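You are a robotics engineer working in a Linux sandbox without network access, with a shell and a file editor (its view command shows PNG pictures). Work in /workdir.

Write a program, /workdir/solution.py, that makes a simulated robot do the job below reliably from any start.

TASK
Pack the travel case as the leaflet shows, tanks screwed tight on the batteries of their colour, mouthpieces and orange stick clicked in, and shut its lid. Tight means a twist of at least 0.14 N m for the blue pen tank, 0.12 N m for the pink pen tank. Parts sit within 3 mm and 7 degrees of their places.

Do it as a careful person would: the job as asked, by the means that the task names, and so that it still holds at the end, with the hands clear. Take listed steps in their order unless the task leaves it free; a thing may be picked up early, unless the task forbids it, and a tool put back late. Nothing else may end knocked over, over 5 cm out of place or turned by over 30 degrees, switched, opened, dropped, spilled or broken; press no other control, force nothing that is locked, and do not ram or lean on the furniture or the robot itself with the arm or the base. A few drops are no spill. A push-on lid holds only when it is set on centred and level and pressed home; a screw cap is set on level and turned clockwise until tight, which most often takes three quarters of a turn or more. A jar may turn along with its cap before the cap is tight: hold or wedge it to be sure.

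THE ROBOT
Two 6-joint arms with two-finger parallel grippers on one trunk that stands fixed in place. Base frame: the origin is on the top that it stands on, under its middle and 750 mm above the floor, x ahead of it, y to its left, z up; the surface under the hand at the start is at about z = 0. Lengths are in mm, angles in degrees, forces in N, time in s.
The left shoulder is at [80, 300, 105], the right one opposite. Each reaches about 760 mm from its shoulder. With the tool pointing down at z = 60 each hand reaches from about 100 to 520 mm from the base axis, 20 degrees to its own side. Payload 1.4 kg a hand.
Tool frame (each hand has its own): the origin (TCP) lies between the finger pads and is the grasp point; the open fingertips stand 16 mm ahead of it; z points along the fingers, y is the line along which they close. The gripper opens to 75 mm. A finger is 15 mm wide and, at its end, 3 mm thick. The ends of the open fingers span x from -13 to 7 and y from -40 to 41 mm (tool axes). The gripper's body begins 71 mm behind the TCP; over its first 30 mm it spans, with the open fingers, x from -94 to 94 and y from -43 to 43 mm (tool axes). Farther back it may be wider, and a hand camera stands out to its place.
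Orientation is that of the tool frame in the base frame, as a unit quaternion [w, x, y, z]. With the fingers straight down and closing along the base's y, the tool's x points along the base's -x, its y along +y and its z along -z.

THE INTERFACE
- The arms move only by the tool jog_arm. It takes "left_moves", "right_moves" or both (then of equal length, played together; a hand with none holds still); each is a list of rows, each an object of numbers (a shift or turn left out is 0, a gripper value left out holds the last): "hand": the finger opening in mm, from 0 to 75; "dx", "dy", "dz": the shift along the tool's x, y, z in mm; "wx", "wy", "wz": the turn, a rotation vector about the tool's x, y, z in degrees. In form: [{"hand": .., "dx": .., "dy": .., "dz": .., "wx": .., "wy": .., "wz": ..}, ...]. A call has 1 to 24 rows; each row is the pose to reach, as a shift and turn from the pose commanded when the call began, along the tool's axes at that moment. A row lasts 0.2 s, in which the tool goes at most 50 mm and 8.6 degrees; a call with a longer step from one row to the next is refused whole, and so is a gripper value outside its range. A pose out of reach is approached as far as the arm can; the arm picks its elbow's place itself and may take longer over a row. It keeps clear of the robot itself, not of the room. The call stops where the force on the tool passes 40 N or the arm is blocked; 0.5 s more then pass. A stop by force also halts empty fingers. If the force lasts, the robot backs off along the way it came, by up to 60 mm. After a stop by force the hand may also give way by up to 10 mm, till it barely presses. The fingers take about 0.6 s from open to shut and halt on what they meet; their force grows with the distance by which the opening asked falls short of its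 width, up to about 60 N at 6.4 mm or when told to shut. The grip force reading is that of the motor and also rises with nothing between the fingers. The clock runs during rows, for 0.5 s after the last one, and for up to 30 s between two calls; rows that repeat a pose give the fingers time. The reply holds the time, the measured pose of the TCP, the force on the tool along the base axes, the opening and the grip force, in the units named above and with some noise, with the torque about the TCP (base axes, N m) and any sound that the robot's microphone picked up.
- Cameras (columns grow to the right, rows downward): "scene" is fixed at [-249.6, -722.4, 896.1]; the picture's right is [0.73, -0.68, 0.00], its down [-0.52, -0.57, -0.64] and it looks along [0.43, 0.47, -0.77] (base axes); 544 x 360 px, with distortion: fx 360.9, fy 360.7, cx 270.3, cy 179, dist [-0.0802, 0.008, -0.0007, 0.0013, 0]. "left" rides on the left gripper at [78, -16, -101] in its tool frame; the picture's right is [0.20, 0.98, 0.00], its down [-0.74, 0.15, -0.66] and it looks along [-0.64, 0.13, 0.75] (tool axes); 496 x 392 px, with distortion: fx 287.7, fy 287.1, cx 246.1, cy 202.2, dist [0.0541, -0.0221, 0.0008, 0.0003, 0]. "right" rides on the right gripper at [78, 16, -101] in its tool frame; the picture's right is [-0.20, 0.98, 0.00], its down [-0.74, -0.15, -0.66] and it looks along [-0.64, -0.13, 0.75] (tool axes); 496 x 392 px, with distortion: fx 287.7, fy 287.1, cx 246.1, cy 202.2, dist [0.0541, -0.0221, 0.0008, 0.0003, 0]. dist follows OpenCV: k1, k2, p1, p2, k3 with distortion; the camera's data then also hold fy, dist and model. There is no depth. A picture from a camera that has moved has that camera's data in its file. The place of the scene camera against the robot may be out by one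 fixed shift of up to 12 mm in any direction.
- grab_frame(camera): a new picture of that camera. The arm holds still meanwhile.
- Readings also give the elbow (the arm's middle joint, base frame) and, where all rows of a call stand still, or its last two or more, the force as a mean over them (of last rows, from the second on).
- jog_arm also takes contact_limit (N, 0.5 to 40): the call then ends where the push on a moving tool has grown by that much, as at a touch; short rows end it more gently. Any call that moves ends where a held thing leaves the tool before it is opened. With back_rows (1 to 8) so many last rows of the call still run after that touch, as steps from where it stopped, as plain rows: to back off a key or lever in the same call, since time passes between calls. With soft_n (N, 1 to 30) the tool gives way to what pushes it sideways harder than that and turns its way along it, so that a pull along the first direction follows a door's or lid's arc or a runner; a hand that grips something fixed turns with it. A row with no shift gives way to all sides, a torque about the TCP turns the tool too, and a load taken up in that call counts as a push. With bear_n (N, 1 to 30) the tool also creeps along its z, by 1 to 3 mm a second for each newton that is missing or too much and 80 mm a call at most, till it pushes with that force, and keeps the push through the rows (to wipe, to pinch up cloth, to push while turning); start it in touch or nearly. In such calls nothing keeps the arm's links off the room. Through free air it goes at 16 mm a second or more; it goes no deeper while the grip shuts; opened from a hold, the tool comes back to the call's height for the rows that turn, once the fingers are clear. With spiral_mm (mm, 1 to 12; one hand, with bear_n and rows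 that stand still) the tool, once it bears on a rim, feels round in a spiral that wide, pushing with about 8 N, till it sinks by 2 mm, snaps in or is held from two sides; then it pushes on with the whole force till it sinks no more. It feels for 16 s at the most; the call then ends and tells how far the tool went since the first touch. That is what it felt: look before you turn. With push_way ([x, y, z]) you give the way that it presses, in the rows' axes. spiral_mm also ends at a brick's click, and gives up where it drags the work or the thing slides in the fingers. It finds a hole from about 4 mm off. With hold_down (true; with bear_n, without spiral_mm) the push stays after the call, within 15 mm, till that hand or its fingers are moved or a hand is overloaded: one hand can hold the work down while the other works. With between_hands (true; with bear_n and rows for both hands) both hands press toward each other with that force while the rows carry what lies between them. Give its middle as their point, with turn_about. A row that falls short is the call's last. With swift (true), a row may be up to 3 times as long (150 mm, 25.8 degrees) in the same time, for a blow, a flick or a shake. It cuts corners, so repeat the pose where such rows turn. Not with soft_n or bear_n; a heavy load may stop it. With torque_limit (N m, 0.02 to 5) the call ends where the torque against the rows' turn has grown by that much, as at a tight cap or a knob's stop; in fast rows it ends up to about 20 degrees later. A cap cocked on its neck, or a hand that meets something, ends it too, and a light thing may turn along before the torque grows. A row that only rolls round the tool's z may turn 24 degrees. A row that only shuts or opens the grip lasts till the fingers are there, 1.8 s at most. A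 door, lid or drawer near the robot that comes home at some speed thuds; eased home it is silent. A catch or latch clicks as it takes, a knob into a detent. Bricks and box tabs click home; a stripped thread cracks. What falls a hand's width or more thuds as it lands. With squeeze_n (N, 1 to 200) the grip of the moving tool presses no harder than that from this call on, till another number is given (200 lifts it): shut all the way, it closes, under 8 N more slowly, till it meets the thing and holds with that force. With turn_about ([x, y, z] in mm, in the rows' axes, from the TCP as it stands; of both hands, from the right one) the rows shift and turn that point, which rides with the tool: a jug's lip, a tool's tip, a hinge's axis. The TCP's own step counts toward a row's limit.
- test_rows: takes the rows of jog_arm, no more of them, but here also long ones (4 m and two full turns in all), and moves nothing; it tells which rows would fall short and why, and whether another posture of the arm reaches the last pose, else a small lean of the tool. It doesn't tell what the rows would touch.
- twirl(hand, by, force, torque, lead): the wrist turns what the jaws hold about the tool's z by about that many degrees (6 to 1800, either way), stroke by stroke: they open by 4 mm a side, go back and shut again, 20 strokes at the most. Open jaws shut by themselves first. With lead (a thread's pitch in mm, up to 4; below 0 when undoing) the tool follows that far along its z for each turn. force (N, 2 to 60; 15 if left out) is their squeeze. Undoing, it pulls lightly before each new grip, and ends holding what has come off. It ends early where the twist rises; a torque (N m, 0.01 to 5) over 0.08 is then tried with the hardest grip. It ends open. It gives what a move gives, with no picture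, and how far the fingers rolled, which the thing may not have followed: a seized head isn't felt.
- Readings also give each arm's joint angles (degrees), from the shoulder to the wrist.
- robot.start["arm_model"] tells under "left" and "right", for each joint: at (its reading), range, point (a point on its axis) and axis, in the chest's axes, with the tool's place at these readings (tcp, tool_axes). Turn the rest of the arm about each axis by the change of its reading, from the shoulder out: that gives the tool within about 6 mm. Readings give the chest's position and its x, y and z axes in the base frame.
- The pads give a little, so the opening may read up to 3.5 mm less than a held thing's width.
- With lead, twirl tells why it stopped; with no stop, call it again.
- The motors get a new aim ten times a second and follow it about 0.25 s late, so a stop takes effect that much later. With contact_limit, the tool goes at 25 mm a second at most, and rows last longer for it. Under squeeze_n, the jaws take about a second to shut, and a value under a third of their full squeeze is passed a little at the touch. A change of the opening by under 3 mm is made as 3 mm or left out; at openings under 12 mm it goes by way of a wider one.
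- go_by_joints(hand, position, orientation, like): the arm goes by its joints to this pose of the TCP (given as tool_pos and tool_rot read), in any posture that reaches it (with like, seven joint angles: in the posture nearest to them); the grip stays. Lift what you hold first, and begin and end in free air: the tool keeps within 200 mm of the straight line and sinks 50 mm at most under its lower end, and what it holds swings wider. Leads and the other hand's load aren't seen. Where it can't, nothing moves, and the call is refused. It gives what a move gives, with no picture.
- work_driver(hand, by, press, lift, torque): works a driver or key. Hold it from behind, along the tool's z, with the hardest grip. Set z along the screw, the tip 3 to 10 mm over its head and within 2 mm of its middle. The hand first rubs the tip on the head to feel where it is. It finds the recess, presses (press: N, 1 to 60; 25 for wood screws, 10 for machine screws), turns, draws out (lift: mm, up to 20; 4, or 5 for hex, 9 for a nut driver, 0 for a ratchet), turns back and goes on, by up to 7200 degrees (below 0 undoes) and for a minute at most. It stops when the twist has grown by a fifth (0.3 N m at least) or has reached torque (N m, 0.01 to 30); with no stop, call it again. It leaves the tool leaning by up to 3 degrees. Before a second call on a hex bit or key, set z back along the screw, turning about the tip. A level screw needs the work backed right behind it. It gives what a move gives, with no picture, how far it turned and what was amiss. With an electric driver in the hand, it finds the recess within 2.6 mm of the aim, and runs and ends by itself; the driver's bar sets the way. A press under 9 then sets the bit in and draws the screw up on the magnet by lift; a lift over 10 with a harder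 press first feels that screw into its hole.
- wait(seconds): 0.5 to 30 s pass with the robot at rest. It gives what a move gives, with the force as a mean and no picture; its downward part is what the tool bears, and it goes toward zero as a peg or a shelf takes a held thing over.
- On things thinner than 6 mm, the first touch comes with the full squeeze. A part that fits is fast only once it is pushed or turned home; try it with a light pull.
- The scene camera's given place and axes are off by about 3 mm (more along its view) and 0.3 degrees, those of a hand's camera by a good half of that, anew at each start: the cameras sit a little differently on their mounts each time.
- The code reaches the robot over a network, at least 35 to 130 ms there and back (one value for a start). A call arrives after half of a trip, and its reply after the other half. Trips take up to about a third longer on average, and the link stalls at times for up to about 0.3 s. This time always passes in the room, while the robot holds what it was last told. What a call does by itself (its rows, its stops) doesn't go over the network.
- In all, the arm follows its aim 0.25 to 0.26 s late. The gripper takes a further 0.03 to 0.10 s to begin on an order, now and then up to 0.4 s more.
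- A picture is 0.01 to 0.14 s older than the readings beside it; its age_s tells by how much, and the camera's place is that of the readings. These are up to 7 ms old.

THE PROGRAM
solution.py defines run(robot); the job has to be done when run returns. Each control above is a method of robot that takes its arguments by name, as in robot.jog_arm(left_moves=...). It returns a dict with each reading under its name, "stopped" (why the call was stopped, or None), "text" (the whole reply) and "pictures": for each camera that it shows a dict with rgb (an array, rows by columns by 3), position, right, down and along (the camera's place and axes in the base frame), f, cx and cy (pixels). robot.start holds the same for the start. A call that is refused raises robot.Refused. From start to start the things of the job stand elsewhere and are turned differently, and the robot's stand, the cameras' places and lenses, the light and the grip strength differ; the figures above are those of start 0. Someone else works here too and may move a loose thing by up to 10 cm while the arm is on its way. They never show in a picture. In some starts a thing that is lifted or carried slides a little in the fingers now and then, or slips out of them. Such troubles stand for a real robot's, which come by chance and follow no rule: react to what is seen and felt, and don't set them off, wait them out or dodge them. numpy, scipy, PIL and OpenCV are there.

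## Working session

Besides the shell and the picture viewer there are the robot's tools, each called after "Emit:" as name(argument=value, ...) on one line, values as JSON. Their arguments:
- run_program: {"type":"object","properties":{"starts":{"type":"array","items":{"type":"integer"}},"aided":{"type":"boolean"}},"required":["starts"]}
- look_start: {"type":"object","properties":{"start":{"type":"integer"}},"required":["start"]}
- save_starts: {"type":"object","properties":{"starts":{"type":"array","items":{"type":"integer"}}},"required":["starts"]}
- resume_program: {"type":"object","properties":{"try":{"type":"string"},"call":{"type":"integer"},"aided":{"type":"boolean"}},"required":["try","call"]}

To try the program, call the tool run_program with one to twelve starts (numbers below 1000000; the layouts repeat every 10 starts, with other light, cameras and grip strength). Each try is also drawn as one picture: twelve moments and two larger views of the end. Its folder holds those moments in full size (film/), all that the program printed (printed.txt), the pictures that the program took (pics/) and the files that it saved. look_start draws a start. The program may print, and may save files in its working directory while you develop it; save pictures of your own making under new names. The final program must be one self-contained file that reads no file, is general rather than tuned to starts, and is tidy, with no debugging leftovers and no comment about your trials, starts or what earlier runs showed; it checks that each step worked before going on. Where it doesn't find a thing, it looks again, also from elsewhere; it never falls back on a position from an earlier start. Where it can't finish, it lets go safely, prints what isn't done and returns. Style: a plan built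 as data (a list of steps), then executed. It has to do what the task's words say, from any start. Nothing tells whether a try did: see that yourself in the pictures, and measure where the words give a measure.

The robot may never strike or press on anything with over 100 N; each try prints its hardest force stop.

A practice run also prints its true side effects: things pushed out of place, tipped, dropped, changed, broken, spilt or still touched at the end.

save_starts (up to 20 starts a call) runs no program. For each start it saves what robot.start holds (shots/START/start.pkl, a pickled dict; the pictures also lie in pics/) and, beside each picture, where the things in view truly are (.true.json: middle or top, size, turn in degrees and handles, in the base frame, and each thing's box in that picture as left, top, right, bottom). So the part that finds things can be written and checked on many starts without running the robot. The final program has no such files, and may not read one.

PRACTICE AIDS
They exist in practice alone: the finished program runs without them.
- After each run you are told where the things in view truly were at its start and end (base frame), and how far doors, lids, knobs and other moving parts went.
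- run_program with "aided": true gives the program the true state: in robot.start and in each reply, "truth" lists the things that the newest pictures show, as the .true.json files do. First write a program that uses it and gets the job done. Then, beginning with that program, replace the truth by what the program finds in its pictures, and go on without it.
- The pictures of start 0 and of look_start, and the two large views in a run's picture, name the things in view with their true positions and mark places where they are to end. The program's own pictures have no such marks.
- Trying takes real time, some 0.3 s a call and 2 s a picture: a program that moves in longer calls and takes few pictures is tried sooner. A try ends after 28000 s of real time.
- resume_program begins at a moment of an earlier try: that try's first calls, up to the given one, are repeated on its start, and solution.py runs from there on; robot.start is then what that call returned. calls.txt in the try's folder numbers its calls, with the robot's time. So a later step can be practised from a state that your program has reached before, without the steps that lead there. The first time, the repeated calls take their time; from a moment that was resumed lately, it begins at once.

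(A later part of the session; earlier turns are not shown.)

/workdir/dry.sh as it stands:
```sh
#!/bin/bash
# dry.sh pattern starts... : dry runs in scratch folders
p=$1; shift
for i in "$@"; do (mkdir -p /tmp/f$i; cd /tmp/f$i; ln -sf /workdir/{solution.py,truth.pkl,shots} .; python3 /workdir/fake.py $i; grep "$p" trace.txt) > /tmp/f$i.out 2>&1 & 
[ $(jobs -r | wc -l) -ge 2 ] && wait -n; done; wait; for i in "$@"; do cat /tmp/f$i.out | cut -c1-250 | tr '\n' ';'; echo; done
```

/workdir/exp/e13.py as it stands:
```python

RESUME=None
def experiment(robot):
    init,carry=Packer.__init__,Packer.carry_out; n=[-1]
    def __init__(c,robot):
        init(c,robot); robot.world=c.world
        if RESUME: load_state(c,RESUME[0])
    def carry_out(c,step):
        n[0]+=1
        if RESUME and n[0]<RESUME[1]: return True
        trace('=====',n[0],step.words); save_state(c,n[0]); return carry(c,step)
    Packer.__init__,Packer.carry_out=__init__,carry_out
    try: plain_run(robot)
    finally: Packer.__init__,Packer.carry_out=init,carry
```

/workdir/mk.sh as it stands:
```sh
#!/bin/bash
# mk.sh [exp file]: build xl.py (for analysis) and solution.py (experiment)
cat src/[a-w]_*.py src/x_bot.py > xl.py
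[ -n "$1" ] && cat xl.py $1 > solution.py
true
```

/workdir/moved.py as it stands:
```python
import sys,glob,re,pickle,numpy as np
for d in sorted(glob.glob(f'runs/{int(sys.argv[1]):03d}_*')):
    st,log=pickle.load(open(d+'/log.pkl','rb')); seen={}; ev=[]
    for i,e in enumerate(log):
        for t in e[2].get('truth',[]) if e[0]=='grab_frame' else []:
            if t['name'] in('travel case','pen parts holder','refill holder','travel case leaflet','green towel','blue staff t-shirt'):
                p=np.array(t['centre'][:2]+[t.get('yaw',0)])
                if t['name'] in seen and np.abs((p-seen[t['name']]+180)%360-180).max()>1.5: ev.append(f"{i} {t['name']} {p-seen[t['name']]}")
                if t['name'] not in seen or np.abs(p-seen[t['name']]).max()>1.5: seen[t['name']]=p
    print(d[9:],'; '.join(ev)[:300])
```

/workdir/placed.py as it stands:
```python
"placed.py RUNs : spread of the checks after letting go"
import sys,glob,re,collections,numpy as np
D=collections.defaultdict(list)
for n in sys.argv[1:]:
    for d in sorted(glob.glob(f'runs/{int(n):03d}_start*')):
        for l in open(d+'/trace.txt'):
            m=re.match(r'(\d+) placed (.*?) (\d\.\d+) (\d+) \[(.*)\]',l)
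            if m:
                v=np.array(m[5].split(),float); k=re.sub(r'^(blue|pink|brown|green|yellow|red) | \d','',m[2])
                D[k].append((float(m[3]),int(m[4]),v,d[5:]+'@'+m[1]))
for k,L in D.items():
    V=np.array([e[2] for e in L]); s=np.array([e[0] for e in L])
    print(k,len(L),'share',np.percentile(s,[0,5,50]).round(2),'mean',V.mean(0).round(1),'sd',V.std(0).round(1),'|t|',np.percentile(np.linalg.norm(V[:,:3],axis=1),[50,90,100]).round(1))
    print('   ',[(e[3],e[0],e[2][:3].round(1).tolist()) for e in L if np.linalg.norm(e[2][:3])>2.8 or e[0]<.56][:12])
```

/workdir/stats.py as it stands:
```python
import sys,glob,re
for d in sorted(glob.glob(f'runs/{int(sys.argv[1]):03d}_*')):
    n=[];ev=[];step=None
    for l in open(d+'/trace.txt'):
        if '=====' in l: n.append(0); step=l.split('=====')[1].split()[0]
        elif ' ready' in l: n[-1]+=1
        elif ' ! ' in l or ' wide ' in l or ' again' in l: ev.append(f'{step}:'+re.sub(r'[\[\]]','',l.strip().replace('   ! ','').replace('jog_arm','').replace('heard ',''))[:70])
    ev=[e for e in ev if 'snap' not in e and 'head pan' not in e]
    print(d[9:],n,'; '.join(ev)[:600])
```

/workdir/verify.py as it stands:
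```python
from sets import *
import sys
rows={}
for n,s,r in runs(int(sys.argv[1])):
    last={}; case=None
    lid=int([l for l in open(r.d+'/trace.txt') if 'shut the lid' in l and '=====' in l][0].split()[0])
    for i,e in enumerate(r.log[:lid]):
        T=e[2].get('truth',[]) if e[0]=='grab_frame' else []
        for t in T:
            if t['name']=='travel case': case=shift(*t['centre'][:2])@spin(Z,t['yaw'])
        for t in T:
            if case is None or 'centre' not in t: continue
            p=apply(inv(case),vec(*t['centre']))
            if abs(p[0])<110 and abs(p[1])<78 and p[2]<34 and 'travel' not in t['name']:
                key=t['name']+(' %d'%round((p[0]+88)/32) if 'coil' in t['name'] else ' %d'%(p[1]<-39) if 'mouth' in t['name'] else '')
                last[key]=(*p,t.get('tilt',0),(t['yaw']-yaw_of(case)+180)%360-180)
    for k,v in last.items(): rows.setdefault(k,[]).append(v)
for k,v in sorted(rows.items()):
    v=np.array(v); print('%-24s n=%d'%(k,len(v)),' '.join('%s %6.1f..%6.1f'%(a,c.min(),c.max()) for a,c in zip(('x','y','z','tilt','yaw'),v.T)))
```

Emit:
run_program(starts=[110,112,113,117], aided=true)

```text
start 110: the program ran to its end; ended at 1726 s after 1021 calls; force stops 0; side effects: none; picture: runs/042_start110/film.png
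truly, at the start (base frame, mm): travel case middle [213.0, -240.0, 11.0], turned -87.0 degrees; blue pen battery middle [207.0, 108.0, 41.0], turned -92.0 degrees; pink pen battery middle [205.0, 58.0, 41.0], turned -92.0 degrees; white wall plug middle [192.0, -17.0, 27.0], turned 178.0 degrees; short car plug middle [132.0, -492.0, 21.0], turned -178.0 degrees; tobacco refill middle [231.0, -511.0, 27.0], turned -88.0 degrees; brass pen coil middle [179.0, -421.0, 18.0], turned -88.0 degrees; menthol refill middle [227.0, -420.0, 27.0], turned -88.0 degrees; brass pen coil middle [180.0, -467.0, 18.0], turned -88.0 degrees; vanilla refill middle [229.0, -465.0, 27.0], turned -88.0 degrees; brass pen coil middle [182.0, -513.0, 18.0], turned -88.0 degrees; cherry refill middle [233.0, -557.0, 27.0], turned -88.0 degrees; brass pen coil middle [184.0, -559.0, 18.0], turned -88.0 degrees; blue pen tank middle [158.0, 60.0, 31.0], turned -92.0 degrees; pink pen tank middle [160.0, 110.0, 31.0], turned -92.0 degrees; orange charging stick middle [117.0, -14.0, 29.0], turned 178.0 degrees
truly, at the end (base frame, mm): travel case middle [211.0, -271.0, 11.0], turned -101.0 degrees; white wall plug middle [244.0, -199.0, 23.0], turned -60.0 degrees; orange charging stick middle [238.0, -230.0, 23.0], turned 4.0 degrees; blue staff t-shirt middle [234.0, 350.0, 41.0], its own corners (two of the hem, then the upper outer ends) [[232.0, 481.0, 4.0], [257.0, 331.0, 2.0], [127.0, 446.0, 1.0], [298.0, 434.0, 1.0]], the middle of its top edge [208.0, 220.0, 7.0], 13% lying open; travel case lid middle [211.0, -271.0, 48.0], turned to -0.0 degrees (shut 0.0, open 112.0); refill holder middle [180.0, -495.0, 7.0], turned -90.0 degrees; travel case leaflet middle [514.0, 103.0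, 133.0], turned -94.0 degrees; green towel middle [513.0, -532.0, 22.0], its own corners [[531.0, -416.0, 1.0], [486.0, -510.0, 1.0], [531.0, -682.0, 1.0], [633.0, -566.0, 1.0]], 22% lying open; pen parts holder middle [159.0, 39.0, 10.0], turned -92.0 degrees
truly, parts that move: travel case lid turns from 0 (shut) to 112 (open) degrees: 112 at the start, -0 to 112 on the way, -0 at the end
Trouble while trying to start the blue tank on its battery: the pen parts holder isn't where it was.
Trouble while trying to click the pink pen's mouthpiece in: the pen parts holder isn't where it was.
Trouble while trying to pack the blue pen: the right hand was held up on its way.
Trouble while trying to pack the car plug: the refill holder isn't where it was.
Trouble while trying to pack coil 2: the case isn't where it was.
Trouble while trying to pack the green refill: the refill holder isn't where it was.
Trouble while trying to shut the lid: the lid stands 60 degrees open.
The case is packed and shut.

start 112: the program ran to its end; ended at 1494 s after 938 calls; force stops 0; side effects: none; picture: runs/042_start112/film.png
truly, at the start (base frame, mm): travel case middle [195.0, 41.0, 11.0], turned 97.0 degrees; blue pen battery middle [181.0, -315.0, 41.0], turned 96.0 degrees; pink pen battery middle [176.0, -266.0, 41.0], turned 96.0 degrees; white wall plug middle [177.0, -190.0, 27.0], turned 6.0 degrees; short car plug middle [279.0, 288.0, 21.0], turned -5.0 degrees; tobacco refill middle [183.0, 319.0, 27.0], turned 85.0 degrees; menthol refill middle [176.0, 227.0, 27.0], turned 85.0 degrees; vanilla refill middle [179.0, 273.0, 27.0], turned 85.0 degrees; cherry refill middle [187.0, 365.0, 27.0], turned 85.0 degrees; blue pen tank middle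 [222.0, -260.0, 31.0], turned 96.0 degrees; pink pen tank middle [228.0, -310.0, 31.0], turned 96.0 degrees; orange charging stick middle [252.0, -181.0, 29.0], turned 6.0 degrees; refill holder middle [229.0, 292.0, 7.0], turned 85.0 degrees; pen parts holder middle [218.0, -241.0, 10.0], turned 96.0 degrees; blue staff t-shirt middle [166.0, -550.0, 41.0], its own corners (two of the hem, then the upper outer ends) [[168.0, -681.0, 4.0], [143.0, -531.0, 2.0], [273.0, -646.0, 1.0], [102.0, -634.0, 1.0]], the middle of its top edge [192.0, -420.0, 7.0], 13% lying open; travel case lid middle [61.0, 24.0, 88.0], turned to 112.0 degrees (shut 0.0, open 112.0)
truly, at the end (base frame, mm): travel case middle [193.0, 42.0, 11.0], turned 95.0 degrees; refill holder middle [229.0, 292.0, 7.0], turned 85.0 degrees; pen parts holder middle [218.0, -241.0, 10.0], turned 96.0 degrees; blue staff t-shirt middle [166.0, -550.0, 41.0], its own corners (two of the hem, then the upper outer ends) [[168.0, -681.0, 4.0], [143.0, -531.0, 2.0], [273.0, -646.0, 1.0], [102.0, -634.0, 1.0]], the middle of its top edge [192.0, -420.0, 7.0], 13% lying open; travel case lid middle [194.0, 42.0, 48.0], turned to -0.0 degrees (shut 0.0, open 112.0)
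truly, parts that move: travel case lid turns from 0 (shut) to 112 (open) degrees: 112 at the start, -0 to 112 on the way, -0 at the end
Trouble while trying to start the blue tank on its battery: the pen parts holder isn't where it was.
Trouble while trying to click the pink pen's mouthpiece in: no room to set the pink mouthpiece.
Trouble while trying to pack the blue pen: the case isn't where it was.
Trouble while trying to pack the car plug: the refill holder isn't where it was.
Trouble while trying to pack coil 2: the case isn't where it was.
Trouble while trying to pack the green refill: the refill holder isn't where it was.
The case is packed and shut.

start 113: the program ran to its end; ended at 1602 s after 960 calls; force stops 0; side effects: none; picture: runs/042_start113/film.png
truly, at the start (base frame, mm): travel case middle [201.0, -232.0, 11.0], turned -89.0 degrees; blue pen battery middle [231.0, 102.0, 41.0], turned -100.0 degrees; pink pen battery middle [222.0, 52.0, 41.0], turned -100.0 degrees; white wall plug middle [199.0, -19.0, 27.0], turned 170.0 degrees; short car plug middle [164.0, -499.0, 21.0], turned 180.0 degrees; tobacco refill middle [262.0, -523.0, 27.0], turned -90.0 degrees; menthol refill middle [263.0, -431.0, 27.0], turned -90.0 degrees; vanilla refill middle [262.0, -477.0, 27.0], turned -90.0 degrees; cherry refill middle [262.0, -569.0, 27.0], turned -90.0 degrees; blue pen tank middle [176.0, 61.0, 31.0], turned -100.0 degrees; pink pen tank middle [185.0, 110.0, 31.0], turned -100.0 degrees; orange charging stick middle [125.0, -6.0, 29.0], turned 170.0 degrees; travel case lid middle [337.0, -229.0, 88.0], turned to 112.0 degrees (shut 0.0, open 112.0); blue staff t-shirt middle [234.0, 350.0, 41.0], its own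 corners (two of the hem, then the upper outer ends) [[232.0, 481.0, 4.0], [257.0, 331.0, 2.0], [127.0, 446.0, 1.0], [298.0, 434.0, 1.0]], the middle of its top edge [208.0, 220.0, 7.0], 13% lying open; travel case leaflet middle [451.0, 146.0, 133.0], turned -88.0 degrees; green towel middle [513.0, -532.0, 22.0], its own corners [[531.0, -416.0, 1.0], [486.0, -510.0, 1.0], [531.0, -682.0, 1.0], [633.0, -566.0, 1.0]], 22% lying open
truly, at the end (base frame, mm): travel case middle [201.0, -232.0, 11.0], turned -89.0 degrees; white wall plug middle [218.0, -154.0, 23.0], turned -47.0 degrees; orange charging stick middle [218.0, -186.0, 23.0], turned -12.0 degrees; blue staff t-shirt middle [234.0, 350.0, 41.0], its own corners (two of the hem, then the upper outer ends) [[232.0, 481.0, 4.0], [257.0, 331.0, 2.0], [127.0, 446.0, 1.0], [298.0, 434.0, 1.0]], the middle of its top edge [208.0, 220.0, 7.0], 13% lying open; travel case lid middle [201.0, -232.0, 48.0], turned to -0.0 degrees (shut 0.0, open 112.0); refill holder middle [214.0, -500.0, 7.0], turned -90.0 degrees; travel case leaflet middle [451.0, 146.0, 133.0], turned -88.0 degrees; green towel middle [513.0, -532.0, 22.0], its own corners [[531.0, -416.0, 1.0], [486.0, -510.0, 1.0], [531.0, -682.0, 1.0], [633.0, -566.0, 1.0]], 22% lying open; pen parts holder middle [174.0, 41.0, 10.0], turned -100.0 degrees
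truly, parts that move: travel case lid turns from 0 (shut) to 112 (open) degrees: 112 at the start, -0 to 112 on the way, -0 at the end
Trouble while trying to start the blue tank on its battery: the pen parts holder isn't where it was.
Trouble while trying to click the pink pen's mouthpiece in: the pen parts holder isn't where it was.
Trouble while trying to pack the blue pen: the case isn't where it was.
Trouble while trying to pack the car plug: the refill holder isn't where it was.
Trouble while trying to pack coil 2: the case isn't where it was.
Trouble while trying to pack the green refill: the refill holder isn't where it was.
Trouble while trying to shut the lid: no room to take the lid.
The case is packed and shut.

start 117: the program ran to its end; ended at 1860 s after 1117 calls; force stops 0; side effects: none; picture: runs/042_start117/film.png
truly, at the start (base frame, mm): travel case middle [201.0, -70.0, 11.0], turned 86.0 degrees; blue pen battery middle [182.0, -415.0, 41.0], turned 88.0 degrees; pink pen battery middle [184.0, -365.0, 41.0], turned 88.0 degrees; white wall plug middle [197.0, -290.0, 27.0], turned -2.0 degrees; short car plug middle [272.0, 196.0, 21.0], turned 3.0 degrees; tobacco refill middle [173.0, 214.0, 27.0], turned 93.0 degrees; brass pen coil middle [227.0, 125.0, 18.0], turned 93.0 degrees; menthol refill middle [178.0, 122.0, 27.0], turned 93.0 degrees; brass pen coil middle [225.0, 171.0, 18.0], turned 93.0 degrees; vanilla refill middle [176.0, 168.0, 27.0], turned 93.0 degrees; brass pen coil middle [222.0, 217.0, 18.0], turned 93.0 degrees; cherry refill middle [171.0, 260.0, 27.0], turned 93.0 degrees; brass pen coil middle [220.0, 263.0, 18.0], turned 93.0 degrees; blue pen tank middle [231.0, -366.0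, 31.0], turned 88.0 degrees; pink pen tank middle [229.0, -416.0, 31.0], turned 88.0 degrees; orange charging stick middle [272.0, -293.0, 29.0], turned -2.0 degrees
truly, at the end (base frame, mm): travel case middle [197.0, -72.0, 11.0], turned 84.0 degrees; pen parts holder middle [230.0, -346.0, 10.0], turned 88.0 degrees; refill holder middle [223.0, 194.0, 7.0], turned 93.0 degrees; travel case lid middle [198.0, -72.0, 48.0], turned to -0.0 degrees (shut 0.0, open 112.0); blue staff t-shirt middle [166.0, -650.0, 41.0], its own corners (two of the hem, then the upper outer ends) [[168.0, -781.0, 4.0], [143.0, -631.0, 2.0], [273.0, -746.0, 1.0], [102.0, -734.0, 1.0]], the middle of its top edge [192.0, -520.0, 7.0], 13% lying open; travel case leaflet middle [-139.0, -375.0, 133.0], turned 93.0 degrees
truly, parts that move: travel case lid turns from 0 (shut) to 112 (open) degrees: 112 at the start, -0 to 112 on the way, -0 at the end
Trouble while trying to start the blue tank on its battery: the pen parts holder isn't where it was.
Trouble while trying to click the pink pen's mouthpiece in: the pen parts holder isn't where it was.
Trouble while trying to pack the blue pen: the case isn't where it was.
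Trouble while trying to pack the car plug: the refill holder isn't where it was.
Trouble while trying to pack coil 2: the case isn't where it was.
Trouble while trying to pack the green refill: the refill holder isn't where it was.
Trouble while trying to shut the lid: the lid stands 52 degrees open.
Trouble while trying to shut the lid: the lid stands 52 degrees open.
Trouble while trying to shut the lid: the lid stands 52 degrees open.
Trouble while trying to shut the lid: the lid stands 52 degrees open.
Not done: shut the lid.
```

```bash
cd /workdir; awk '/===== 22/{f=1} f' runs/042_start117/trace.txt | grep -v "head pan" | cut -c1-140 | head -32
```

```text
948 ===== 22 shut the lid
948 MOVED case [27.26 33.50 8.30]
948 tip left 24.78
960 lid seen 112.00 1644.00
963 lid seen 112.00 435.00
966 lid seen 112.00 804.00
966 lid fit 0.14 7 [0.14 -0.00 0.09 0.05 0.01 0.03]
967 lid 9.78 left [1 34 20 -1]
971    ! jog_arm [[heard thud]]
979 lid seen 70.00 -1495.00
982 lid seen 68.00 -4922.00
985 lid seen 52.00 -7752.00
985 lid fit 0.07 9 [-0.49 0.13 0.24 -0.03 0.13 -0.41]
986 again the lid stands 52 degrees open
997 wide case 0.16 19 1.12
1002 lid seen 68.00 -690.00
1005 lid seen 68.00 -3542.00
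1008 lid seen 52.00 -6446.00
1008 lid fit 0.09 12 [-0.87 0.07 0.22 -0.31 0.13 -0.53]
1009 lid 22.80 right [-1 30 -10 1]
1020 lid seen 68.00 -366.00
1023 lid seen 68.00 -2354.00
1026 lid seen 52.00 -6217.00
1026 lid fit 0.07 9 [-0.74 0.04 0.15 -0.24 0.13 -0.44]
1027 again the lid stands 52 degrees open
1038 wide case 0.22 19 1.40
1043 lid seen 68.00 -740.00
1046 lid seen 68.00 -4362.00
1049 lid seen 52.00 -5652.00
1049 lid fit 0.09 12 [-0.60 0.29 0.30 0.02 -0.18 -0.33]
1050 lid 22.80 right [-1 30 -10 1]
1061 lid seen 68.00 -546.00
```

```bash
cd /workdir && ./mk.sh exp/e13.py && ./dry.sh " again\|Trace" 0 2
```

```text
The case is packed and shut.;0 cpu 47 [] ['lid 22.51 left [-1 30 0 1]'];
The case is packed and shut.;2 cpu 46 [] ['tip right 23.52', 'lid 21.72 right [-1 34 0 1]'];
```

Emit:
run_program(starts=[120,121,122,123,124,125,126,127,128,129], aided=true)

```text
start 120: the program ran to its end; ended at 1257 s after 811 calls; force stops 0; side effects: none; picture: runs/043_start120/film.png
truly, at the start (base frame, mm): travel case middle [213.0, -240.0, 11.0], turned -87.0 degrees; blue pen battery middle [207.0, 108.0, 41.0], turned -92.0 degrees; pink pen battery middle [205.0, 58.0, 41.0], turned -92.0 degrees; white wall plug middle [192.0, -17.0, 27.0], turned 178.0 degrees; short car plug middle [132.0, -492.0, 21.0], turned -178.0 degrees; tobacco refill middle [231.0, -511.0, 27.0], turned -88.0 degrees; brass pen coil middle [179.0, -421.0, 18.0], turned -88.0 degrees; menthol refill middle [227.0, -420.0, 27.0], turned -88.0 degrees; brass pen coil middle [180.0, -467.0, 18.0], turned -88.0 degrees; vanilla refill middle [229.0, -465.0, 27.0], turned -88.0 degrees; brass pen coil middle [182.0, -513.0, 18.0], turned -88.0 degrees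; cherry refill middle [233.0, -557.0, 27.0], turned -88.0 degrees; brass pen coil middle [184.0, -559.0, 18.0], turned -88.0 degrees; blue pen tank middle [158.0, 60.0, 31.0], turned -92.0 degrees; pink pen tank middle [160.0, 110.0, 31.0], turned -92.0 degrees; orange charging stick middle [117.0, -14.0, 29.0], turned 178.0 degrees
truly, at the end (base frame, mm): travel case middle [213.0, -240.0, 11.0], turned -87.0 degrees; white wall plug middle [228.0, -162.0, 23.0], turned -46.0 degrees; orange charging stick middle [229.0, -194.0, 23.0], turned -17.0 degrees; blue staff t-shirt middle [234.0, 350.0, 41.0], its own corners (two of the hem, then the upper outer ends) [[232.0, 481.0, 4.0], [257.0, 331.0, 2.0], [127.0, 446.0, 1.0], [298.0, 434.0, 1.0]], the middle of its top edge [208.0, 220.0, 7.0], 13% lying open; travel case lid middle [213.0, -240.0, 48.0], turned to -0.0 degrees (shut 0.0, open 112.0); refill holder middle [182.0, -490.0, 7.0], turned -88.0 degrees; travel case leaflet middle [514.0, 103.0, 133.0], turned -94.0 degrees; green towel middle [513.0, -532.0, 22.0], its own corners [[531.0, -416.0, 1.0], [486.0, -510.0, 1.0], [531.0, -682.0, 1.0], [633.0, -566.0, 1.0]], 22% lying open; pen parts holder middle [159.0, 39.0, 10.0], turned -92.0 degrees
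truly, parts that move: travel case lid turns from 0 (shut) to 112 (open) degrees: -0 at the start, -0 to -0 on the way, -0 at the end
The case is packed and shut.

start 121: the program ran to its end; ended at 1228 s after 826 calls; force stops 0; side effects: none; picture: runs/043_start121/film.png
truly, at the start (base frame, mm): travel case middle [216.0, -208.0, 11.0], turned -93.0 degrees; blue pen battery middle [215.0, 110.0, 41.0], turned -90.0 degrees; pink pen battery middle [215.0, 60.0, 41.0], turned -90.0 degrees; white wall plug middle [205.0, -15.0, 27.0], turned -180.0 degrees; short car plug middle [119.0, -474.0, 21.0], turned 161.0 degrees; tobacco refill middle [204.0, -527.0, 27.0], turned -109.0 degrees; brass pen coil middle [173.0, -468.0, 18.0], turned -109.0 degrees; vanilla refill middle [219.0, -484.0, 27.0], turned -109.0 degrees; brass pen coil middle [158.0, -511.0, 18.0], turned -109.0 degrees; cherry refill middle [189.0, -571.0, 27.0], turned -109.0 degrees; brass pen coil middle [143.0, -555.0, 18.0], turned -109.0 degrees; blue pen tank middle [168.0, 60.0, 31.0], turned -90.0 degrees; black mouthpiece middle [120.0, 110.0, 24.0], turned -90.0 degrees; pink pen tank middle [168.0, 110.0, 31.0], turned -90.0 degrees; black mouthpiece middle [120.0, 60.0, 24.0], turned -90.0 degrees; orange charging stick middle [130.0, -15.0, 29.0], turned 180.0 degrees
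truly, at the end (base frame, mm): travel case middle [216.0, -208.0, 11.0], turned -93.0 degrees; white wall plug middle [238.0, -132.0, 23.0], turned -52.0 degrees; orange charging stick middle [236.0, -164.0, 23.0], turned 37.0 degrees; blue staff t-shirt middle [234.0, 350.0, 41.0], its own corners (two of the hem, then the upper outer ends) [[232.0, 481.0, 4.0], [257.0, 331.0, 2.0], [127.0, 446.0, 1.0], [298.0, 434.0, 1.0]], the middle of its top edge [208.0, 220.0, 7.0], 13% lying open; travel case lid middle [216.0, -208.0, 48.0], turned to -0.0 degrees (shut 0.0, open 112.0); refill holder middle [166.0, -490.0, 7.0], turned -109.0 degrees; travel case leaflet middle [485.0, 68.0, 133.0], turned -78.0 degrees; green towel middle [513.0, -532.0, 22.0], its own corners [[531.0, -416.0, 1.0], [486.0, -510.0, 1.0], [531.0, -682.0, 1.0], [633.0, -566.0, 1.0]], 22% lying open; pen parts holder middle [170.0, 40.0, 10.0], turned -90.0 degrees
truly, parts that move: travel case lid turns from 0 (shut) to 112 (open) degrees: 112 at the start, -0 to 112 on the way, -0 at the end
The case is packed and shut.

start 122: the program ran to its end; ended at 1169 s after 809 calls; force stops 0; side effects: none; picture: runs/043_start122/film.png
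truly, at the start (base frame, mm): travel case middle [195.0, 41.0, 11.0], turned 97.0 degrees; blue pen battery middle [181.0, -315.0, 41.0], turned 96.0 degrees; pink pen battery middle [176.0, -266.0, 41.0], turned 96.0 degrees; white wall plug middle [177.0, -190.0, 27.0], turned 6.0 degrees; short car plug middle [279.0, 288.0, 21.0], turned -5.0 degrees; tobacco refill middle [183.0, 319.0, 27.0], turned 85.0 degrees; brass pen coil middle [224.0, 223.0, 18.0], turned 85.0 degrees; menthol refill middle [176.0, 227.0, 27.0], turned 85.0 degrees; brass pen coil middle [228.0, 269.0, 18.0], turned 85.0 degrees; vanilla refill middle [179.0, 273.0, 27.0], turned 85.0 degrees; brass pen coil middle [232.0, 315.0, 18.0], turned 85.0 degrees; cherry refill middle [187.0, 365.0, 27.0], turned 85.0 degrees; brass pen coil middle [236.0, 361.0, 18.0], turned 85.0 degrees; blue pen tank middle [222.0, -260.0, 31.0], turned 96.0 degrees; black mouthpiece middle [276.0, -305.0, 24.0], turned 96.0 degrees; pink pen tank middle [228.0, -310.0, 31.0], turned 96.0 degrees
truly, at the end (base frame, mm): travel case middle [195.0, 41.0, 11.0], turned 97.0 degrees; refill holder middle [229.0, 292.0, 7.0], turned 85.0 degrees; pen parts holder middle [218.0, -241.0, 10.0], turned 97.0 degrees; blue staff t-shirt middle [166.0, -550.0, 41.0], its own corners (two of the hem, then the upper outer ends) [[168.0, -681.0, 4.0], [143.0, -531.0, 2.0], [273.0, -646.0, 1.0], [102.0, -634.0, 1.0]], the middle of its top edge [192.0, -420.0, 7.0], 13% lying open; travel case lid middle [196.0, 41.0, 48.0], turned to -0.0 degrees (shut 0.0, open 112.0)
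truly, parts that move: travel case lid turns from 0 (shut) to 112 (open) degrees: -0 at the start, -0 to -0 on the way, -0 at the end
The case is packed and shut.

start 123: the program ran to its end; ended at 1281 s after 870 calls; force stops 0; side effects: none; picture: runs/043_start123/film.png
truly, at the start (base frame, mm): travel case middle [201.0, -232.0, 11.0], turned -89.0 degrees; blue pen battery middle [231.0, 102.0, 41.0], turned -100.0 degrees; pink pen battery middle [222.0, 52.0, 41.0], turned -100.0 degrees; white wall plug middle [199.0, -19.0, 27.0], turned 170.0 degrees; short car plug middle [164.0, -499.0, 21.0], turned 180.0 degrees; tobacco refill middle [262.0, -523.0, 27.0], turned -90.0 degrees; brass pen coil middle [214.0, -431.0, 18.0], turned -90.0 degrees; menthol refill middle [263.0, -431.0, 27.0], turned -90.0 degrees; brass pen coil middle [213.0, -477.0, 18.0], turned -90.0 degrees; vanilla refill middle [262.0, -477.0, 27.0], turned -90.0 degrees; brass pen coil middle [213.0, -523.0, 18.0], turned -90.0 degrees; cherry refill middle [262.0, -569.0, 27.0], turned -90.0 degrees; brass pen coil middle [213.0, -569.0, 18.0], turned -90.0 degrees; blue pen tank middle [176.0, 61.0, 31.0], turned -100.0 degrees; pink pen tank middle [185.0, 110.0, 31.0], turned -100.0 degrees; orange charging stick middle [125.0, -6.0, 29.0], turned 170.0 degrees
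truly, at the end (base frame, mm): travel case middle [201.0, -232.0, 11.0], turned -89.0 degrees; white wall plug middle [217.0, -155.0, 23.0], turned -48.0 degrees; orange charging stick middle [218.0, -187.0, 23.0], turned -26.0 degrees; blue staff t-shirt middle [234.0, 350.0, 41.0], its own corners (two of the hem, then the upper outer ends) [[232.0, 481.0, 4.0], [257.0, 331.0, 2.0], [127.0, 446.0, 1.0], [298.0, 434.0, 1.0]], the middle of its top edge [208.0, 220.0, 7.0], 13% lying open; travel case lid middle [201.0, -232.0, 48.0], turned to -0.0 degrees (shut 0.0, open 112.0); refill holder middle [214.0, -500.0, 7.0], turned -90.0 degrees; travel case leaflet middle [451.0, 146.0, 133.0], turned -88.0 degrees; green towel middle [513.0, -532.0, 22.0], its own corners [[531.0, -416.0, 1.0], [486.0, -510.0, 1.0], [531.0, -682.0, 1.0], [633.0, -566.0, 1.0]], 22% lying open; pen parts holder middle [174.0, 41.0, 10.0], turned -100.0 degrees
truly, parts that move: travel case lid turns from 0 (shut) to 112 (open) degrees: 112 at the start, -0 to 112 on the way, -0 at the end
The case is packed and shut.

start 124: the program ran to its end; ended at 1289 s after 835 calls; force stops 0; side effects: none; picture: runs/043_start124/film.png
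truly, at the start (base frame, mm): travel case middle [219.0, -231.0, 11.0], turned -90.0 degrees; blue pen battery middle [219.0, 120.0, 41.0], turned -84.0 degrees; pink pen battery middle [225.0, 70.0, 41.0], turned -84.0 degrees; white wall plug middle [223.0, -5.0, 27.0], turned -174.0 degrees; short car plug middle [132.0, -475.0, 21.0], turned 174.0 degrees; tobacco refill middle [227.0, -509.0, 27.0], turned -96.0 degrees; brass pen coil middle [189.0, -412.0, 18.0], turned -96.0 degrees; menthol refill middle [237.0, -417.0, 27.0], turned -96.0 degrees; brass pen coil middle [184.0, -458.0, 18.0], turned -96.0 degrees; vanilla refill middle [232.0, -463.0, 27.0], turned -96.0 degrees; brass pen coil middle [179.0, -503.0, 18.0], turned -96.0 degrees; cherry refill middle [222.0, -554.0, 27.0], turned -96.0 degrees; brass pen coil middle [174.0, -549.0, 18.0], turned -96.0 degrees; blue pen tank middle [178.0, 65.0, 31.0], turned -84.0 degrees; black mouthpiece middle [125.0, 109.0, 24.0], turned -84.0 degrees; pink pen tank middle [172.0, 115.0, 31.0], turned -84.0 degrees
truly, at the end (base frame, mm): travel case middle [219.0, -231.0, 11.0], turned -90.0 degrees; white wall plug middle [237.0, -154.0, 23.0], turned -49.0 degrees; orange charging stick middle [237.0, -186.0, 23.0], turned -59.0 degrees; blue staff t-shirt middle [234.0, 350.0, 41.0], its own corners (two of the hem, then the upper outer ends) [[232.0, 481.0, 4.0], [257.0, 331.0, 2.0], [127.0, 446.0, 1.0], [298.0, 434.0, 1.0]], the middle of its top edge [208.0, 220.0, 7.0], 13% lying open; travel case lid middle [219.0, -231.0, 48.0], turned to -0.0 degrees (shut 0.0, open 112.0); refill holder middle [182.0, -481.0, 7.0], turned -96.0 degrees; green towel middle [513.0, -532.0, 22.0],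 its own corners [[531.0, -416.0, 1.0], [486.0, -510.0, 1.0], [531.0, -682.0, 1.0], [633.0, -566.0, 1.0]], 22% lying open; travel case leaflet middle [514.0, 40.0, 133.0], turned -93.0 degrees; pen parts holder middle [182.0, 45.0, 10.0], turned -84.0 degrees
truly, parts that move: travel case lid turns from 0 (shut) to 112 (open) degrees: 112 at the start, -0 to 112 on the way, -0 at the end
The case is packed and shut.

start 125: the program ran to its end; ended at 1277 s after 817 calls; force stops 0; side effects: none; picture: runs/043_start125/film.png
truly, at the start (base frame, mm): travel case middle [216.0, -238.0, 11.0], turned -97.0 degrees; short car plug middle [165.0, -485.0, 21.0], turned -178.0 degrees; tobacco refill middle [263.0, -506.0, 27.0], turned -88.0 degrees; brass pen coil middle [212.0, -415.0, 18.0], turned -88.0 degrees; menthol refill middle [261.0, -414.0, 27.0], turned -88.0 degrees; brass pen coil middle [213.0, -461.0, 18.0], turned -88.0 degrees; vanilla refill middle [262.0, -460.0, 27.0], turned -88.0 degrees; brass pen coil middle [214.0, -507.0, 18.0], turned -88.0 degrees; cherry refill middle [265.0, -552.0, 27.0], turned -88.0 degrees; brass pen coil middle [216.0, -553.0, 18.0], turned -88.0 degrees; black mouthpiece middle [105.0, 62.0, 24.0], turned -91.0 degrees; orange charging stick middle [113.0, -13.0, 29.0], turned 179.0 degrees; blue staff t-shirt middle [234.0, 350.0, 41.0], its own corners (two of the hem, then the upper outer ends) [[232.0, 481.0, 4.0], [257.0, 331.0, 2.0], [127.0, 446.0, 1.0], [298.0, 434.0, 1.0]], the middle of its top edge [208.0, 220.0, 7.0], 13% lying open; refill holder middle [215.0, -484.0, 7.0], turned -88.0 degrees; travel case leaflet middle [483.0, 61.0, 133.0], turned -83.0 degrees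; pen parts holder middle [155.0, 41.0, 10.0], turned -91.0 degrees
truly, at the end (base frame, mm): travel case middle [216.0, -238.0, 11.0], turned -97.0 degrees; white wall plug middle [244.0, -164.0, 23.0], turned -56.0 degrees; orange charging stick middle [240.0, -196.0, 23.0], turned -19.0 degrees; blue staff t-shirt middle [234.0, 350.0, 41.0], its own corners (two of the hem, then the upper outer ends) [[232.0, 481.0, 4.0], [257.0, 331.0, 2.0], [127.0, 446.0, 1.0], [298.0, 434.0, 1.0]], the middle of its top edge [208.0, 220.0, 7.0], 13% lying open; travel case lid middle [216.0, -238.0, 48.0], turned to -0.0 degrees (shut 0.0, open 112.0); refill holder middle [215.0, -484.0, 7.0], turned -88.0 degrees; green towel middle [513.0, -532.0, 22.0], its own corners [[531.0, -416.0, 1.0], [486.0, -510.0, 1.0], [531.0, -682.0, 1.0], [633.0, -566.0, 1.0]], 22% lying open; travel case leaflet middle [483.0, 61.0, 133.0], turned -83.0 degrees; pen parts holder middle [155.0, 41.0, 10.0], turned -91.0 degrees
truly, parts that move: travel case lid turns from 0 (shut) to 112 (open) degrees: 112 at the start, -0 to 112 on the way, -0 at the end
The case is packed and shut.

start 126: the program ran to its end; ended at 1293 s after 807 calls; force stops 0; side effects: none; picture: runs/043_start126/film.png
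truly, at the start (base frame, mm): travel case middle [211.0, -202.0, 11.0], turned -83.0 degrees; blue pen battery middle [215.0, 110.0, 41.0], turned -90.0 degrees; pink pen battery middle [215.0, 60.0, 41.0], turned -90.0 degrees; white wall plug middle [205.0, -15.0, 27.0], turned -180.0 degrees; short car plug middle [151.0, -475.0, 21.0], turned 170.0 degrees; tobacco refill middle [244.0, -515.0, 27.0], turned -100.0 degrees; brass pen coil middle [212.0, -416.0, 18.0], turned -100.0 degrees; menthol refill middle [260.0, -424.0, 27.0], turned -100.0 degrees; brass pen coil middle [204.0, -461.0, 18.0], turned -100.0 degrees; vanilla refill middle [252.0, -470.0, 27.0], turned -100.0 degrees; brass pen coil middle [196.0, -507.0, 18.0], turned -100.0 degrees; cherry refill middle [236.0, -560.0, 27.0], turned -100.0 degrees; brass pen coil middle [188.0, -552.0, 18.0], turned -100.0 degrees; blue pen tank middle [168.0, 60.0, 31.0], turned -90.0 degrees; pink pen tank middle [168.0, 110.0, 31.0], turned -90.0 degrees; orange charging stick middle [130.0, -15.0, 29.0], turned 180.0 degrees
truly, at the end (base frame, mm): travel case middle [211.0, -202.0, 11.0], turned -83.0 degrees; white wall plug middle [219.0, -124.0, 23.0], turned -41.0 degrees; orange charging stick middle [224.0, -156.0, 23.0], turned -71.0 degrees; blue staff t-shirt middle [234.0, 350.0, 41.0], its own corners (two of the hem, then the upper outer ends) [[232.0, 481.0, 4.0], [257.0, 331.0, 2.0], [127.0, 446.0, 1.0], [298.0, 434.0, 1.0]], the middle of its top edge [208.0, 220.0, 7.0], 13% lying open; travel case lid middle [211.0, -203.0, 48.0], turned to -0.0 degrees (shut 0.0, open 112.0); refill holder middle [201.0, -484.0, 7.0], turned -100.0 degrees; travel case leaflet middle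 [480.0, 131.0, 133.0], turned -87.0 degrees; green towel middle [513.0, -532.0, 22.0], its own corners [[531.0, -416.0, 1.0], [486.0, -510.0, 1.0], [531.0, -682.0, 1.0], [633.0, -566.0, 1.0]], 22% lying open; pen parts holder middle [170.0, 40.0, 10.0], turned -90.0 degrees
truly, parts that move: travel case lid turns from 0 (shut) to 112 (open) degrees: -0 at the start, -0 to -0 on the way, -0 at the end
The case is packed and shut.

start 127: the program ran to its end; ended at 1228 s after 841 calls; force stops 0; side effects: none; picture: runs/043_start127/film.png
truly, at the start (base frame, mm): travel case middle [201.0, -70.0, 11.0], turned 86.0 degrees; blue pen battery middle [182.0, -415.0, 41.0], turned 88.0 degrees; pink pen battery middle [184.0, -365.0, 41.0], turned 88.0 degrees; white wall plug middle [197.0, -290.0, 27.0], turned -2.0 degrees; short car plug middle [272.0, 196.0, 21.0], turned 3.0 degrees; tobacco refill middle [173.0, 214.0, 27.0], turned 93.0 degrees; menthol refill middle [178.0, 122.0, 27.0], turned 93.0 degrees; brass pen coil middle [225.0, 171.0, 18.0], turned 93.0 degrees; vanilla refill middle [176.0, 168.0, 27.0], turned 93.0 degrees; cherry refill middle [171.0, 260.0, 27.0], turned 93.0 degrees; blue pen tank middle [231.0, -366.0, 31.0], turned 88.0 degrees; pink pen tank middle [229.0, -416.0, 31.0], turned 88.0 degrees; orange charging stick middle [272.0, -293.0, 29.0], turned -2.0 degrees; pen parts holder middle [230.0, -346.0, 10.0], turned 88.0 degrees; refill holder middle [222.0, 194.0, 7.0], turned 93.0 degrees; travel case lid middle [66.0, -61.0, 88.0], turned to 112.0 degrees (shut 0.0, open 112.0)
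truly, at the end (base frame, mm): travel case middle [201.0, -70.0, 11.0], turned 86.0 degrees; pen parts holder middle [230.0, -346.0, 10.0], turned 88.0 degrees; refill holder middle [223.0, 194.0, 7.0], turned 93.0 degrees; travel case lid middle [201.0, -70.0, 48.0], turned to -0.0 degrees (shut 0.0, open 112.0); blue staff t-shirt middle [166.0, -650.0, 41.0], its own corners (two of the hem, then the upper outer ends) [[168.0, -781.0, 4.0], [143.0, -631.0, 2.0], [273.0, -746.0, 1.0], [102.0, -734.0, 1.0]], the middle of its top edge [192.0, -520.0, 7.0], 13% lying open; travel case leaflet middle [-139.0, -375.0, 133.0], turned 93.0 degrees
truly, parts that move: travel case lid turns from 0 (shut) to 112 (open) degrees: 112 at the start, -0 to 112 on the way, -0 at the end
The case is packed and shut.

start 128: the program ran to its end; ended at 1281 s after 823 calls; force stops 0; side effects: none; picture: runs/043_start128/film.png
truly, at the start (base frame, mm): travel case middle [216.0, -203.0, 11.0], turned -97.0 degrees; blue pen battery middle [212.0, 111.0, 41.0], turned -95.0 degrees; pink pen battery middle [208.0, 61.0, 41.0], turned -95.0 degrees; white wall plug middle [192.0, -13.0, 27.0], turned 175.0 degrees; short car plug middle [163.0, -484.0, 21.0], turned 179.0 degrees; tobacco refill middle [261.0, -508.0, 27.0], turned -91.0 degrees; brass pen coil middle [213.0, -416.0, 18.0], turned -91.0 degrees; menthol refill middle [262.0, -416.0, 27.0], turned -91.0 degrees; brass pen coil middle [213.0, -462.0, 18.0], turned -91.0 degrees; vanilla refill middle [262.0, -462.0, 27.0], turned -91.0 degrees; brass pen coil middle [212.0, -508.0, 18.0], turned -91.0 degrees; cherry refill middle [261.0, -554.0, 27.0], turned -91.0 degrees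; brass pen coil middle [212.0, -554.0, 18.0], turned -91.0 degrees; blue pen tank middle [161.0, 65.0, 31.0], turned -95.0 degrees; pink pen tank middle [165.0, 115.0, 31.0], turned -95.0 degrees; orange charging stick middle [117.0, -7.0, 29.0], turned 175.0 degrees
truly, at the end (base frame, mm): travel case middle [216.0, -203.0, 11.0], turned -97.0 degrees; white wall plug middle [244.0, -129.0, 23.0], turned -55.0 degrees; orange charging stick middle [240.0, -160.0, 23.0], turned -21.0 degrees; blue staff t-shirt middle [234.0, 350.0, 41.0], its own corners (two of the hem, then the upper outer ends) [[232.0, 481.0, 4.0], [257.0, 331.0, 2.0], [127.0, 446.0, 1.0], [298.0, 434.0, 1.0]], the middle of its top edge [208.0, 220.0, 7.0], 13% lying open; travel case lid middle [216.0, -202.0, 48.0], turned to -0.0 degrees (shut 0.0, open 112.0); refill holder middle [213.0, -485.0, 7.0], turned -91.0 degrees; travel case leaflet middle [498.0, 154.0, 133.0], turned -95.0 degrees; green towel middle [513.0, -532.0, 22.0], its own corners [[531.0, -416.0, 1.0], [486.0, -510.0, 1.0], [531.0, -682.0, 1.0], [633.0, -566.0, 1.0]], 22% lying open; pen parts holder middle [162.0, 45.0, 10.0], turned -95.0 degrees
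truly, parts that move: travel case lid turns from 0 (shut) to 112 (open) degrees: 112 at the start, -0 to 112 on the way, -0 at the end
The case is packed and shut.

start 129: the program ran to its end; ended at 1301 s after 828 calls; force stops 0; side effects: none; picture: runs/043_start129/film.png
truly, at the start (base frame, mm): travel case middle [212.0, -239.0, 11.0], turned -93.0 degrees; blue pen battery middle [217.0, 118.0, 41.0], turned -87.0 degrees; pink pen battery middle [220.0, 68.0, 41.0], turned -87.0 degrees; white wall plug middle [213.0, -8.0, 27.0], turned -177.0 degrees; short car plug middle [128.0, -509.0, 21.0], turned -172.0 degrees; tobacco refill middle [229.0, -519.0, 27.0], turned -82.0 degrees; brass pen coil middle [168.0, -434.0, 18.0], turned -82.0 degrees; menthol refill middle [216.0, -428.0, 27.0], turned -82.0 degrees; brass pen coil middle [174.0, -480.0, 18.0], turned -82.0 degrees; vanilla refill middle [222.0, -473.0, 27.0], turned -82.0 degrees; brass pen coil middle [180.0, -526.0, 18.0], turned -82.0 degrees; cherry refill middle [235.0, -565.0, 27.0], turned -82.0 degrees; brass pen coil middle [186.0, -571.0, 18.0], turned -82.0 degrees; blue pen tank middle [173.0, 65.0, 31.0], turned -87.0 degrees; black mouthpiece middle [122.0, 113.0, 24.0], turned -87.0 degrees; pink pen tank middle [170.0, 115.0, 31.0], turned -87.0 degrees
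truly, at the end (base frame, mm): travel case middle [212.0, -239.0, 11.0], turned -93.0 degrees; white wall plug middle [235.0, -163.0, 23.0], turned -53.0 degrees; orange charging stick middle [233.0, -195.0, 23.0], turned -91.0 degrees; blue staff t-shirt middle [234.0, 350.0, 41.0], its own corners (two of the hem, then the upper outer ends) [[232.0, 481.0, 4.0], [257.0, 331.0, 2.0], [127.0, 446.0, 1.0], [298.0, 434.0, 1.0]], the middle of its top edge [208.0, 220.0, 7.0], 13% lying open; travel case lid middle [212.0, -239.0, 48.0], turned to -0.0 degrees (shut 0.0, open 112.0); refill holder middle [178.0, -503.0, 7.0], turned -82.0 degrees; green towel middle [513.0, -532.0, 22.0], its own corners [[531.0, -416.0, 1.0], [486.0, -510.0, 1.0], [531.0, -682.0, 1.0], [633.0, -566.0, 1.0]], 22% lying open; travel case leaflet middle [465.0, 88.0, 133.0], turned -97.0 degrees; pen parts holder middle [176.0, 45.0, 10.0], turned -87.0 degrees
truly, parts that move: travel case lid turns from 0 (shut) to 112 (open) degrees: -0 at the start, -0 to -0 on the way, -0 at the end
The case is packed and shut.
```

```bash
cd /workdir; python3 stats.py 43; python3 verify.py 43 | cut -c1-110; python3 slides.py 43; python3 moved.py 43 | grep -v "^start[0-9]* *$"; python3 placed.py 43 | cut -c1-200; cat near.py
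```

```text
start120 [0, 1, 0, 1, 1, 0, 1, 1, 1, 1, 1, 1, 1, 1, 1, 1, 1, 1, 1, 1, 1, 1, 0] 22:797  thud
start121 [0, 1, 0, 1, 1, 0, 1, 1, 1, 1, 1, 1, 1, 1, 1, 1, 1, 1, 1, 1, 1, 1, 0] 22:814  thud
start122 [0, 1, 0, 1, 1, 0, 1, 1, 1, 1, 1, 1, 2, 1, 1, 1, 1, 1, 1, 1, 1, 1, 0] 22:798  thud
start123 [0, 1, 0, 1, 2, 0, 1, 1, 1, 2, 1, 1, 1, 1, 1, 1, 1, 1, 1, 1, 1, 1, 0] 22:858  thud
start124 [0, 2, 0, 1, 1, 0, 1, 1, 1, 1, 1, 1, 1, 1, 1, 1, 1, 1, 1, 1, 2, 1, 0] 0:25 wide pen parts holder 0.82 480 2.92; 22:821  thud
start125 [0, 1, 0, 1, 1, 0, 1, 1, 1, 1, 1, 1, 2, 1, 1, 1, 1, 1, 1, 1, 1, 1, 0] 22:805  thud
start126 [0, 1, 0, 1, 1, 0, 1, 1, 1, 1, 1, 1, 1, 1, 1, 1, 1, 1, 1, 1, 1, 1, 0] 22:796  thud
start127 [0, 2, 0, 2, 1, 0, 1, 1, 1, 1, 1, 1, 1, 1, 1, 1, 1, 1, 2, 1, 1, 1, 0] 22:828  thud
start128 [0, 1, 0, 1, 2, 0, 1, 1, 1, 1, 1, 1, 1, 1, 1, 1, 1, 1, 1, 1, 1, 1, 0] 22:811  thud
start129 [0, 1, 0, 1, 1, 0, 1, 1, 1, 1, 1, 1, 1, 1, 1, 1, 1, 1, 1, 1, 1, 1, 0] 22:816  thud
black mouthpiece 0       n=8 x   17.9..  20.7 y  -23.6.. -21.9 z   20.0..  20.0 tilt   90.0..  90.0 yaw  -91.0
black mouthpiece 1       n=10 x   18.1..  20.1 y  -55.1.. -53.8 z   20.0..  20.0 tilt   90.0..  90.0 yaw  -90.
blue pen battery         n=10 x  -64.0.. -61.8 y  -55.5.. -53.9 z   20.0..  20.0 tilt   90.0..  90.0 yaw  -90.
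blue pen tank            n=10 x   -8.0..  -5.9 y  -55.6.. -53.9 z   20.0..  20.0 tilt   90.0..  90.0 yaw  -90.
brass pen coil 0         n=10 x  -89.3.. -86.8 y   57.5..  59.5 z   24.0..  24.0 tilt    0.0..   0.0 yaw  -60.
brass pen coil 1         n=10 x  -57.0.. -55.0 y   57.3..  59.2 z   24.0..  24.0 tilt    0.0..   0.0 yaw  -80.
brass pen coil 2         n=10 x  -25.2.. -23.0 y   57.3..  59.5 z   24.0..  24.0 tilt    0.0..   0.0 yaw -100.
brass pen coil 3         n=10 x    6.9..   9.0 y   57.4..  59.0 z   24.0..  24.0 tilt    0.0..   0.0 yaw -100.
cherry refill            n=10 x   86.3..  89.0 y  -54.9.. -52.5 z   29.0..  29.0 tilt    0.0..   0.0 yaw  -70.
menthol refill           n=10 x   86.9..  88.2 y   17.5..  19.2 z   29.0..  29.0 tilt    0.0..   0.0 yaw  -70.
orange charging stick    n=8 x  -45.6.. -44.1 y   17.7..  18.7 z   23.0..  23.0 tilt   89.0..  90.0 yaw   10.0
pink pen battery         n=10 x  -63.9.. -61.4 y  -23.6.. -21.9 z   20.0..  20.0 tilt   90.0..  90.0 yaw  -90.
pink pen tank            n=10 x   -8.8..  -6.0 y  -23.5.. -22.1 z   20.0..  20.0 tilt   90.0..  90.0 yaw  -90.
short car plug           n=10 x   23.4..  25.3 y   17.0..  19.6 z   22.0..  22.0 tilt   90.0..  90.0 yaw  -90.
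tobacco refill           n=10 x   87.0..  89.2 y   53.3..  55.7 z   29.0..  29.0 tilt    0.0..   0.0 yaw -180.
vanilla refill           n=10 x   86.9..  88.7 y  -18.6.. -17.4 z   29.0..  29.0 tilt    0.0..   0.0 yaw  -50.
white wall plug          n=10 x  -77.4.. -76.4 y   17.3..  19.1 z   23.0..  23.0 tilt   90.0..  90.0 yaw -134.
43 124 75 ['wall plug@566:4x3']
43 125 77 ['wall plug@566:4x2']
battery 41 share [0.76 0.78 0.9 ] mean [ 0.5  0.1  0.1 -0.1 -0.4  0. ] sd [0.6 0.5 1.2 0.3 0.6 0.3] |t| [1.5 2.2 2.9]
    [('043_start121@313', 0.78, [1.3, 0.8, -2.5])]
car plug 10 share [0.69 0.71 0.87] mean [-0.4 -0.4  0.   0.   0.3  0.3] sd [0.6 1.  0.2 0.  0.3 0.9] |t| [1.3 1.5 1.6]
    []
wall plug 10 share [0.95 0.95 0.97] mean [-0.5  0.2 -0.3 -0.2 -1.8  0. ] sd [0.6 0.2 0.6 0.5 0.3 0.3] |t| [0.9 1.5 1.5]
    []
coil 41 share [0.66 0.7  0.89] mean [ 0.4  0.2  0.8 -0.4 -0.6 -0. ] sd [0.4 0.3 0.9 0.7 0.3 0. ] |t| [1.  1.9 3.2]
    [('043_start122@651', 0.93, [1.1, -0.2, 3.0])]
refill 40 share [0.58 0.63 0.78] mean [ 0.1  0.1  0.1 -0.  -0.6  0. ] sd [0.4 0.3 0.6 1.  0.8 0. ] |t| [0.6 1.3 1.6]
    []
from an import *
import sys
for d in sorted(glob.glob(f'runs/{int(sys.argv[1]):03d}_*')):
    s=int(d.split('start')[1]); r=Run(sys.argv[1],s)
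    L=[t for e in r.log for t in e[2].get('truth',[]) if 'leaflet' in t['name']]
    if not L: print(s,'none'); continue
    T=shift(*L[0]['centre'][:2])@spin(Z,L[0]['yaw'])
    S=Solid([(x,y,z) for x in(-210,210) for y,z in((-96,0),(96,0),(35,265),(-96,12))]).at(T)
    steps={int(l.split()[0]):l.split()[2] for l in open(d+'/trace.txt') if ' =====' in l and l[0].isdigit()}
    w=World(r.st); last=r.st; res={}; step='-'
    w.belief.x=r.log[r.pics[-1]][3]['x']
    for i,e in enumerate(r.log):
        step=steps.get(i,step)
        if e[0]!='jog_arm': continue
        for h in SIDE:
            rows=e[1].get(h+'_moves')
            if not rows: continue
            Q=[inverse(h,rdpose(last,h)@twist([x.get(a,0) for a in('dx','dy','dz','wx','wy','wz')])) for x in rows]
            Q=[q for q in Q if q is not None]
            c,rad=w.balls(h,np.array(Q),e[2][h+'_gripper_width'],False)
            g=(S.gap(c)-rad).min(); res[step,h[0]]=min(res.get((step,h[0]),999),g)
        last=e[2]
    print(s,L[0]['centre'][:2],[(a+b,int(g)) for (a,b),g in sorted(res.items(),key=lambda t:t[1])[:5]])
```

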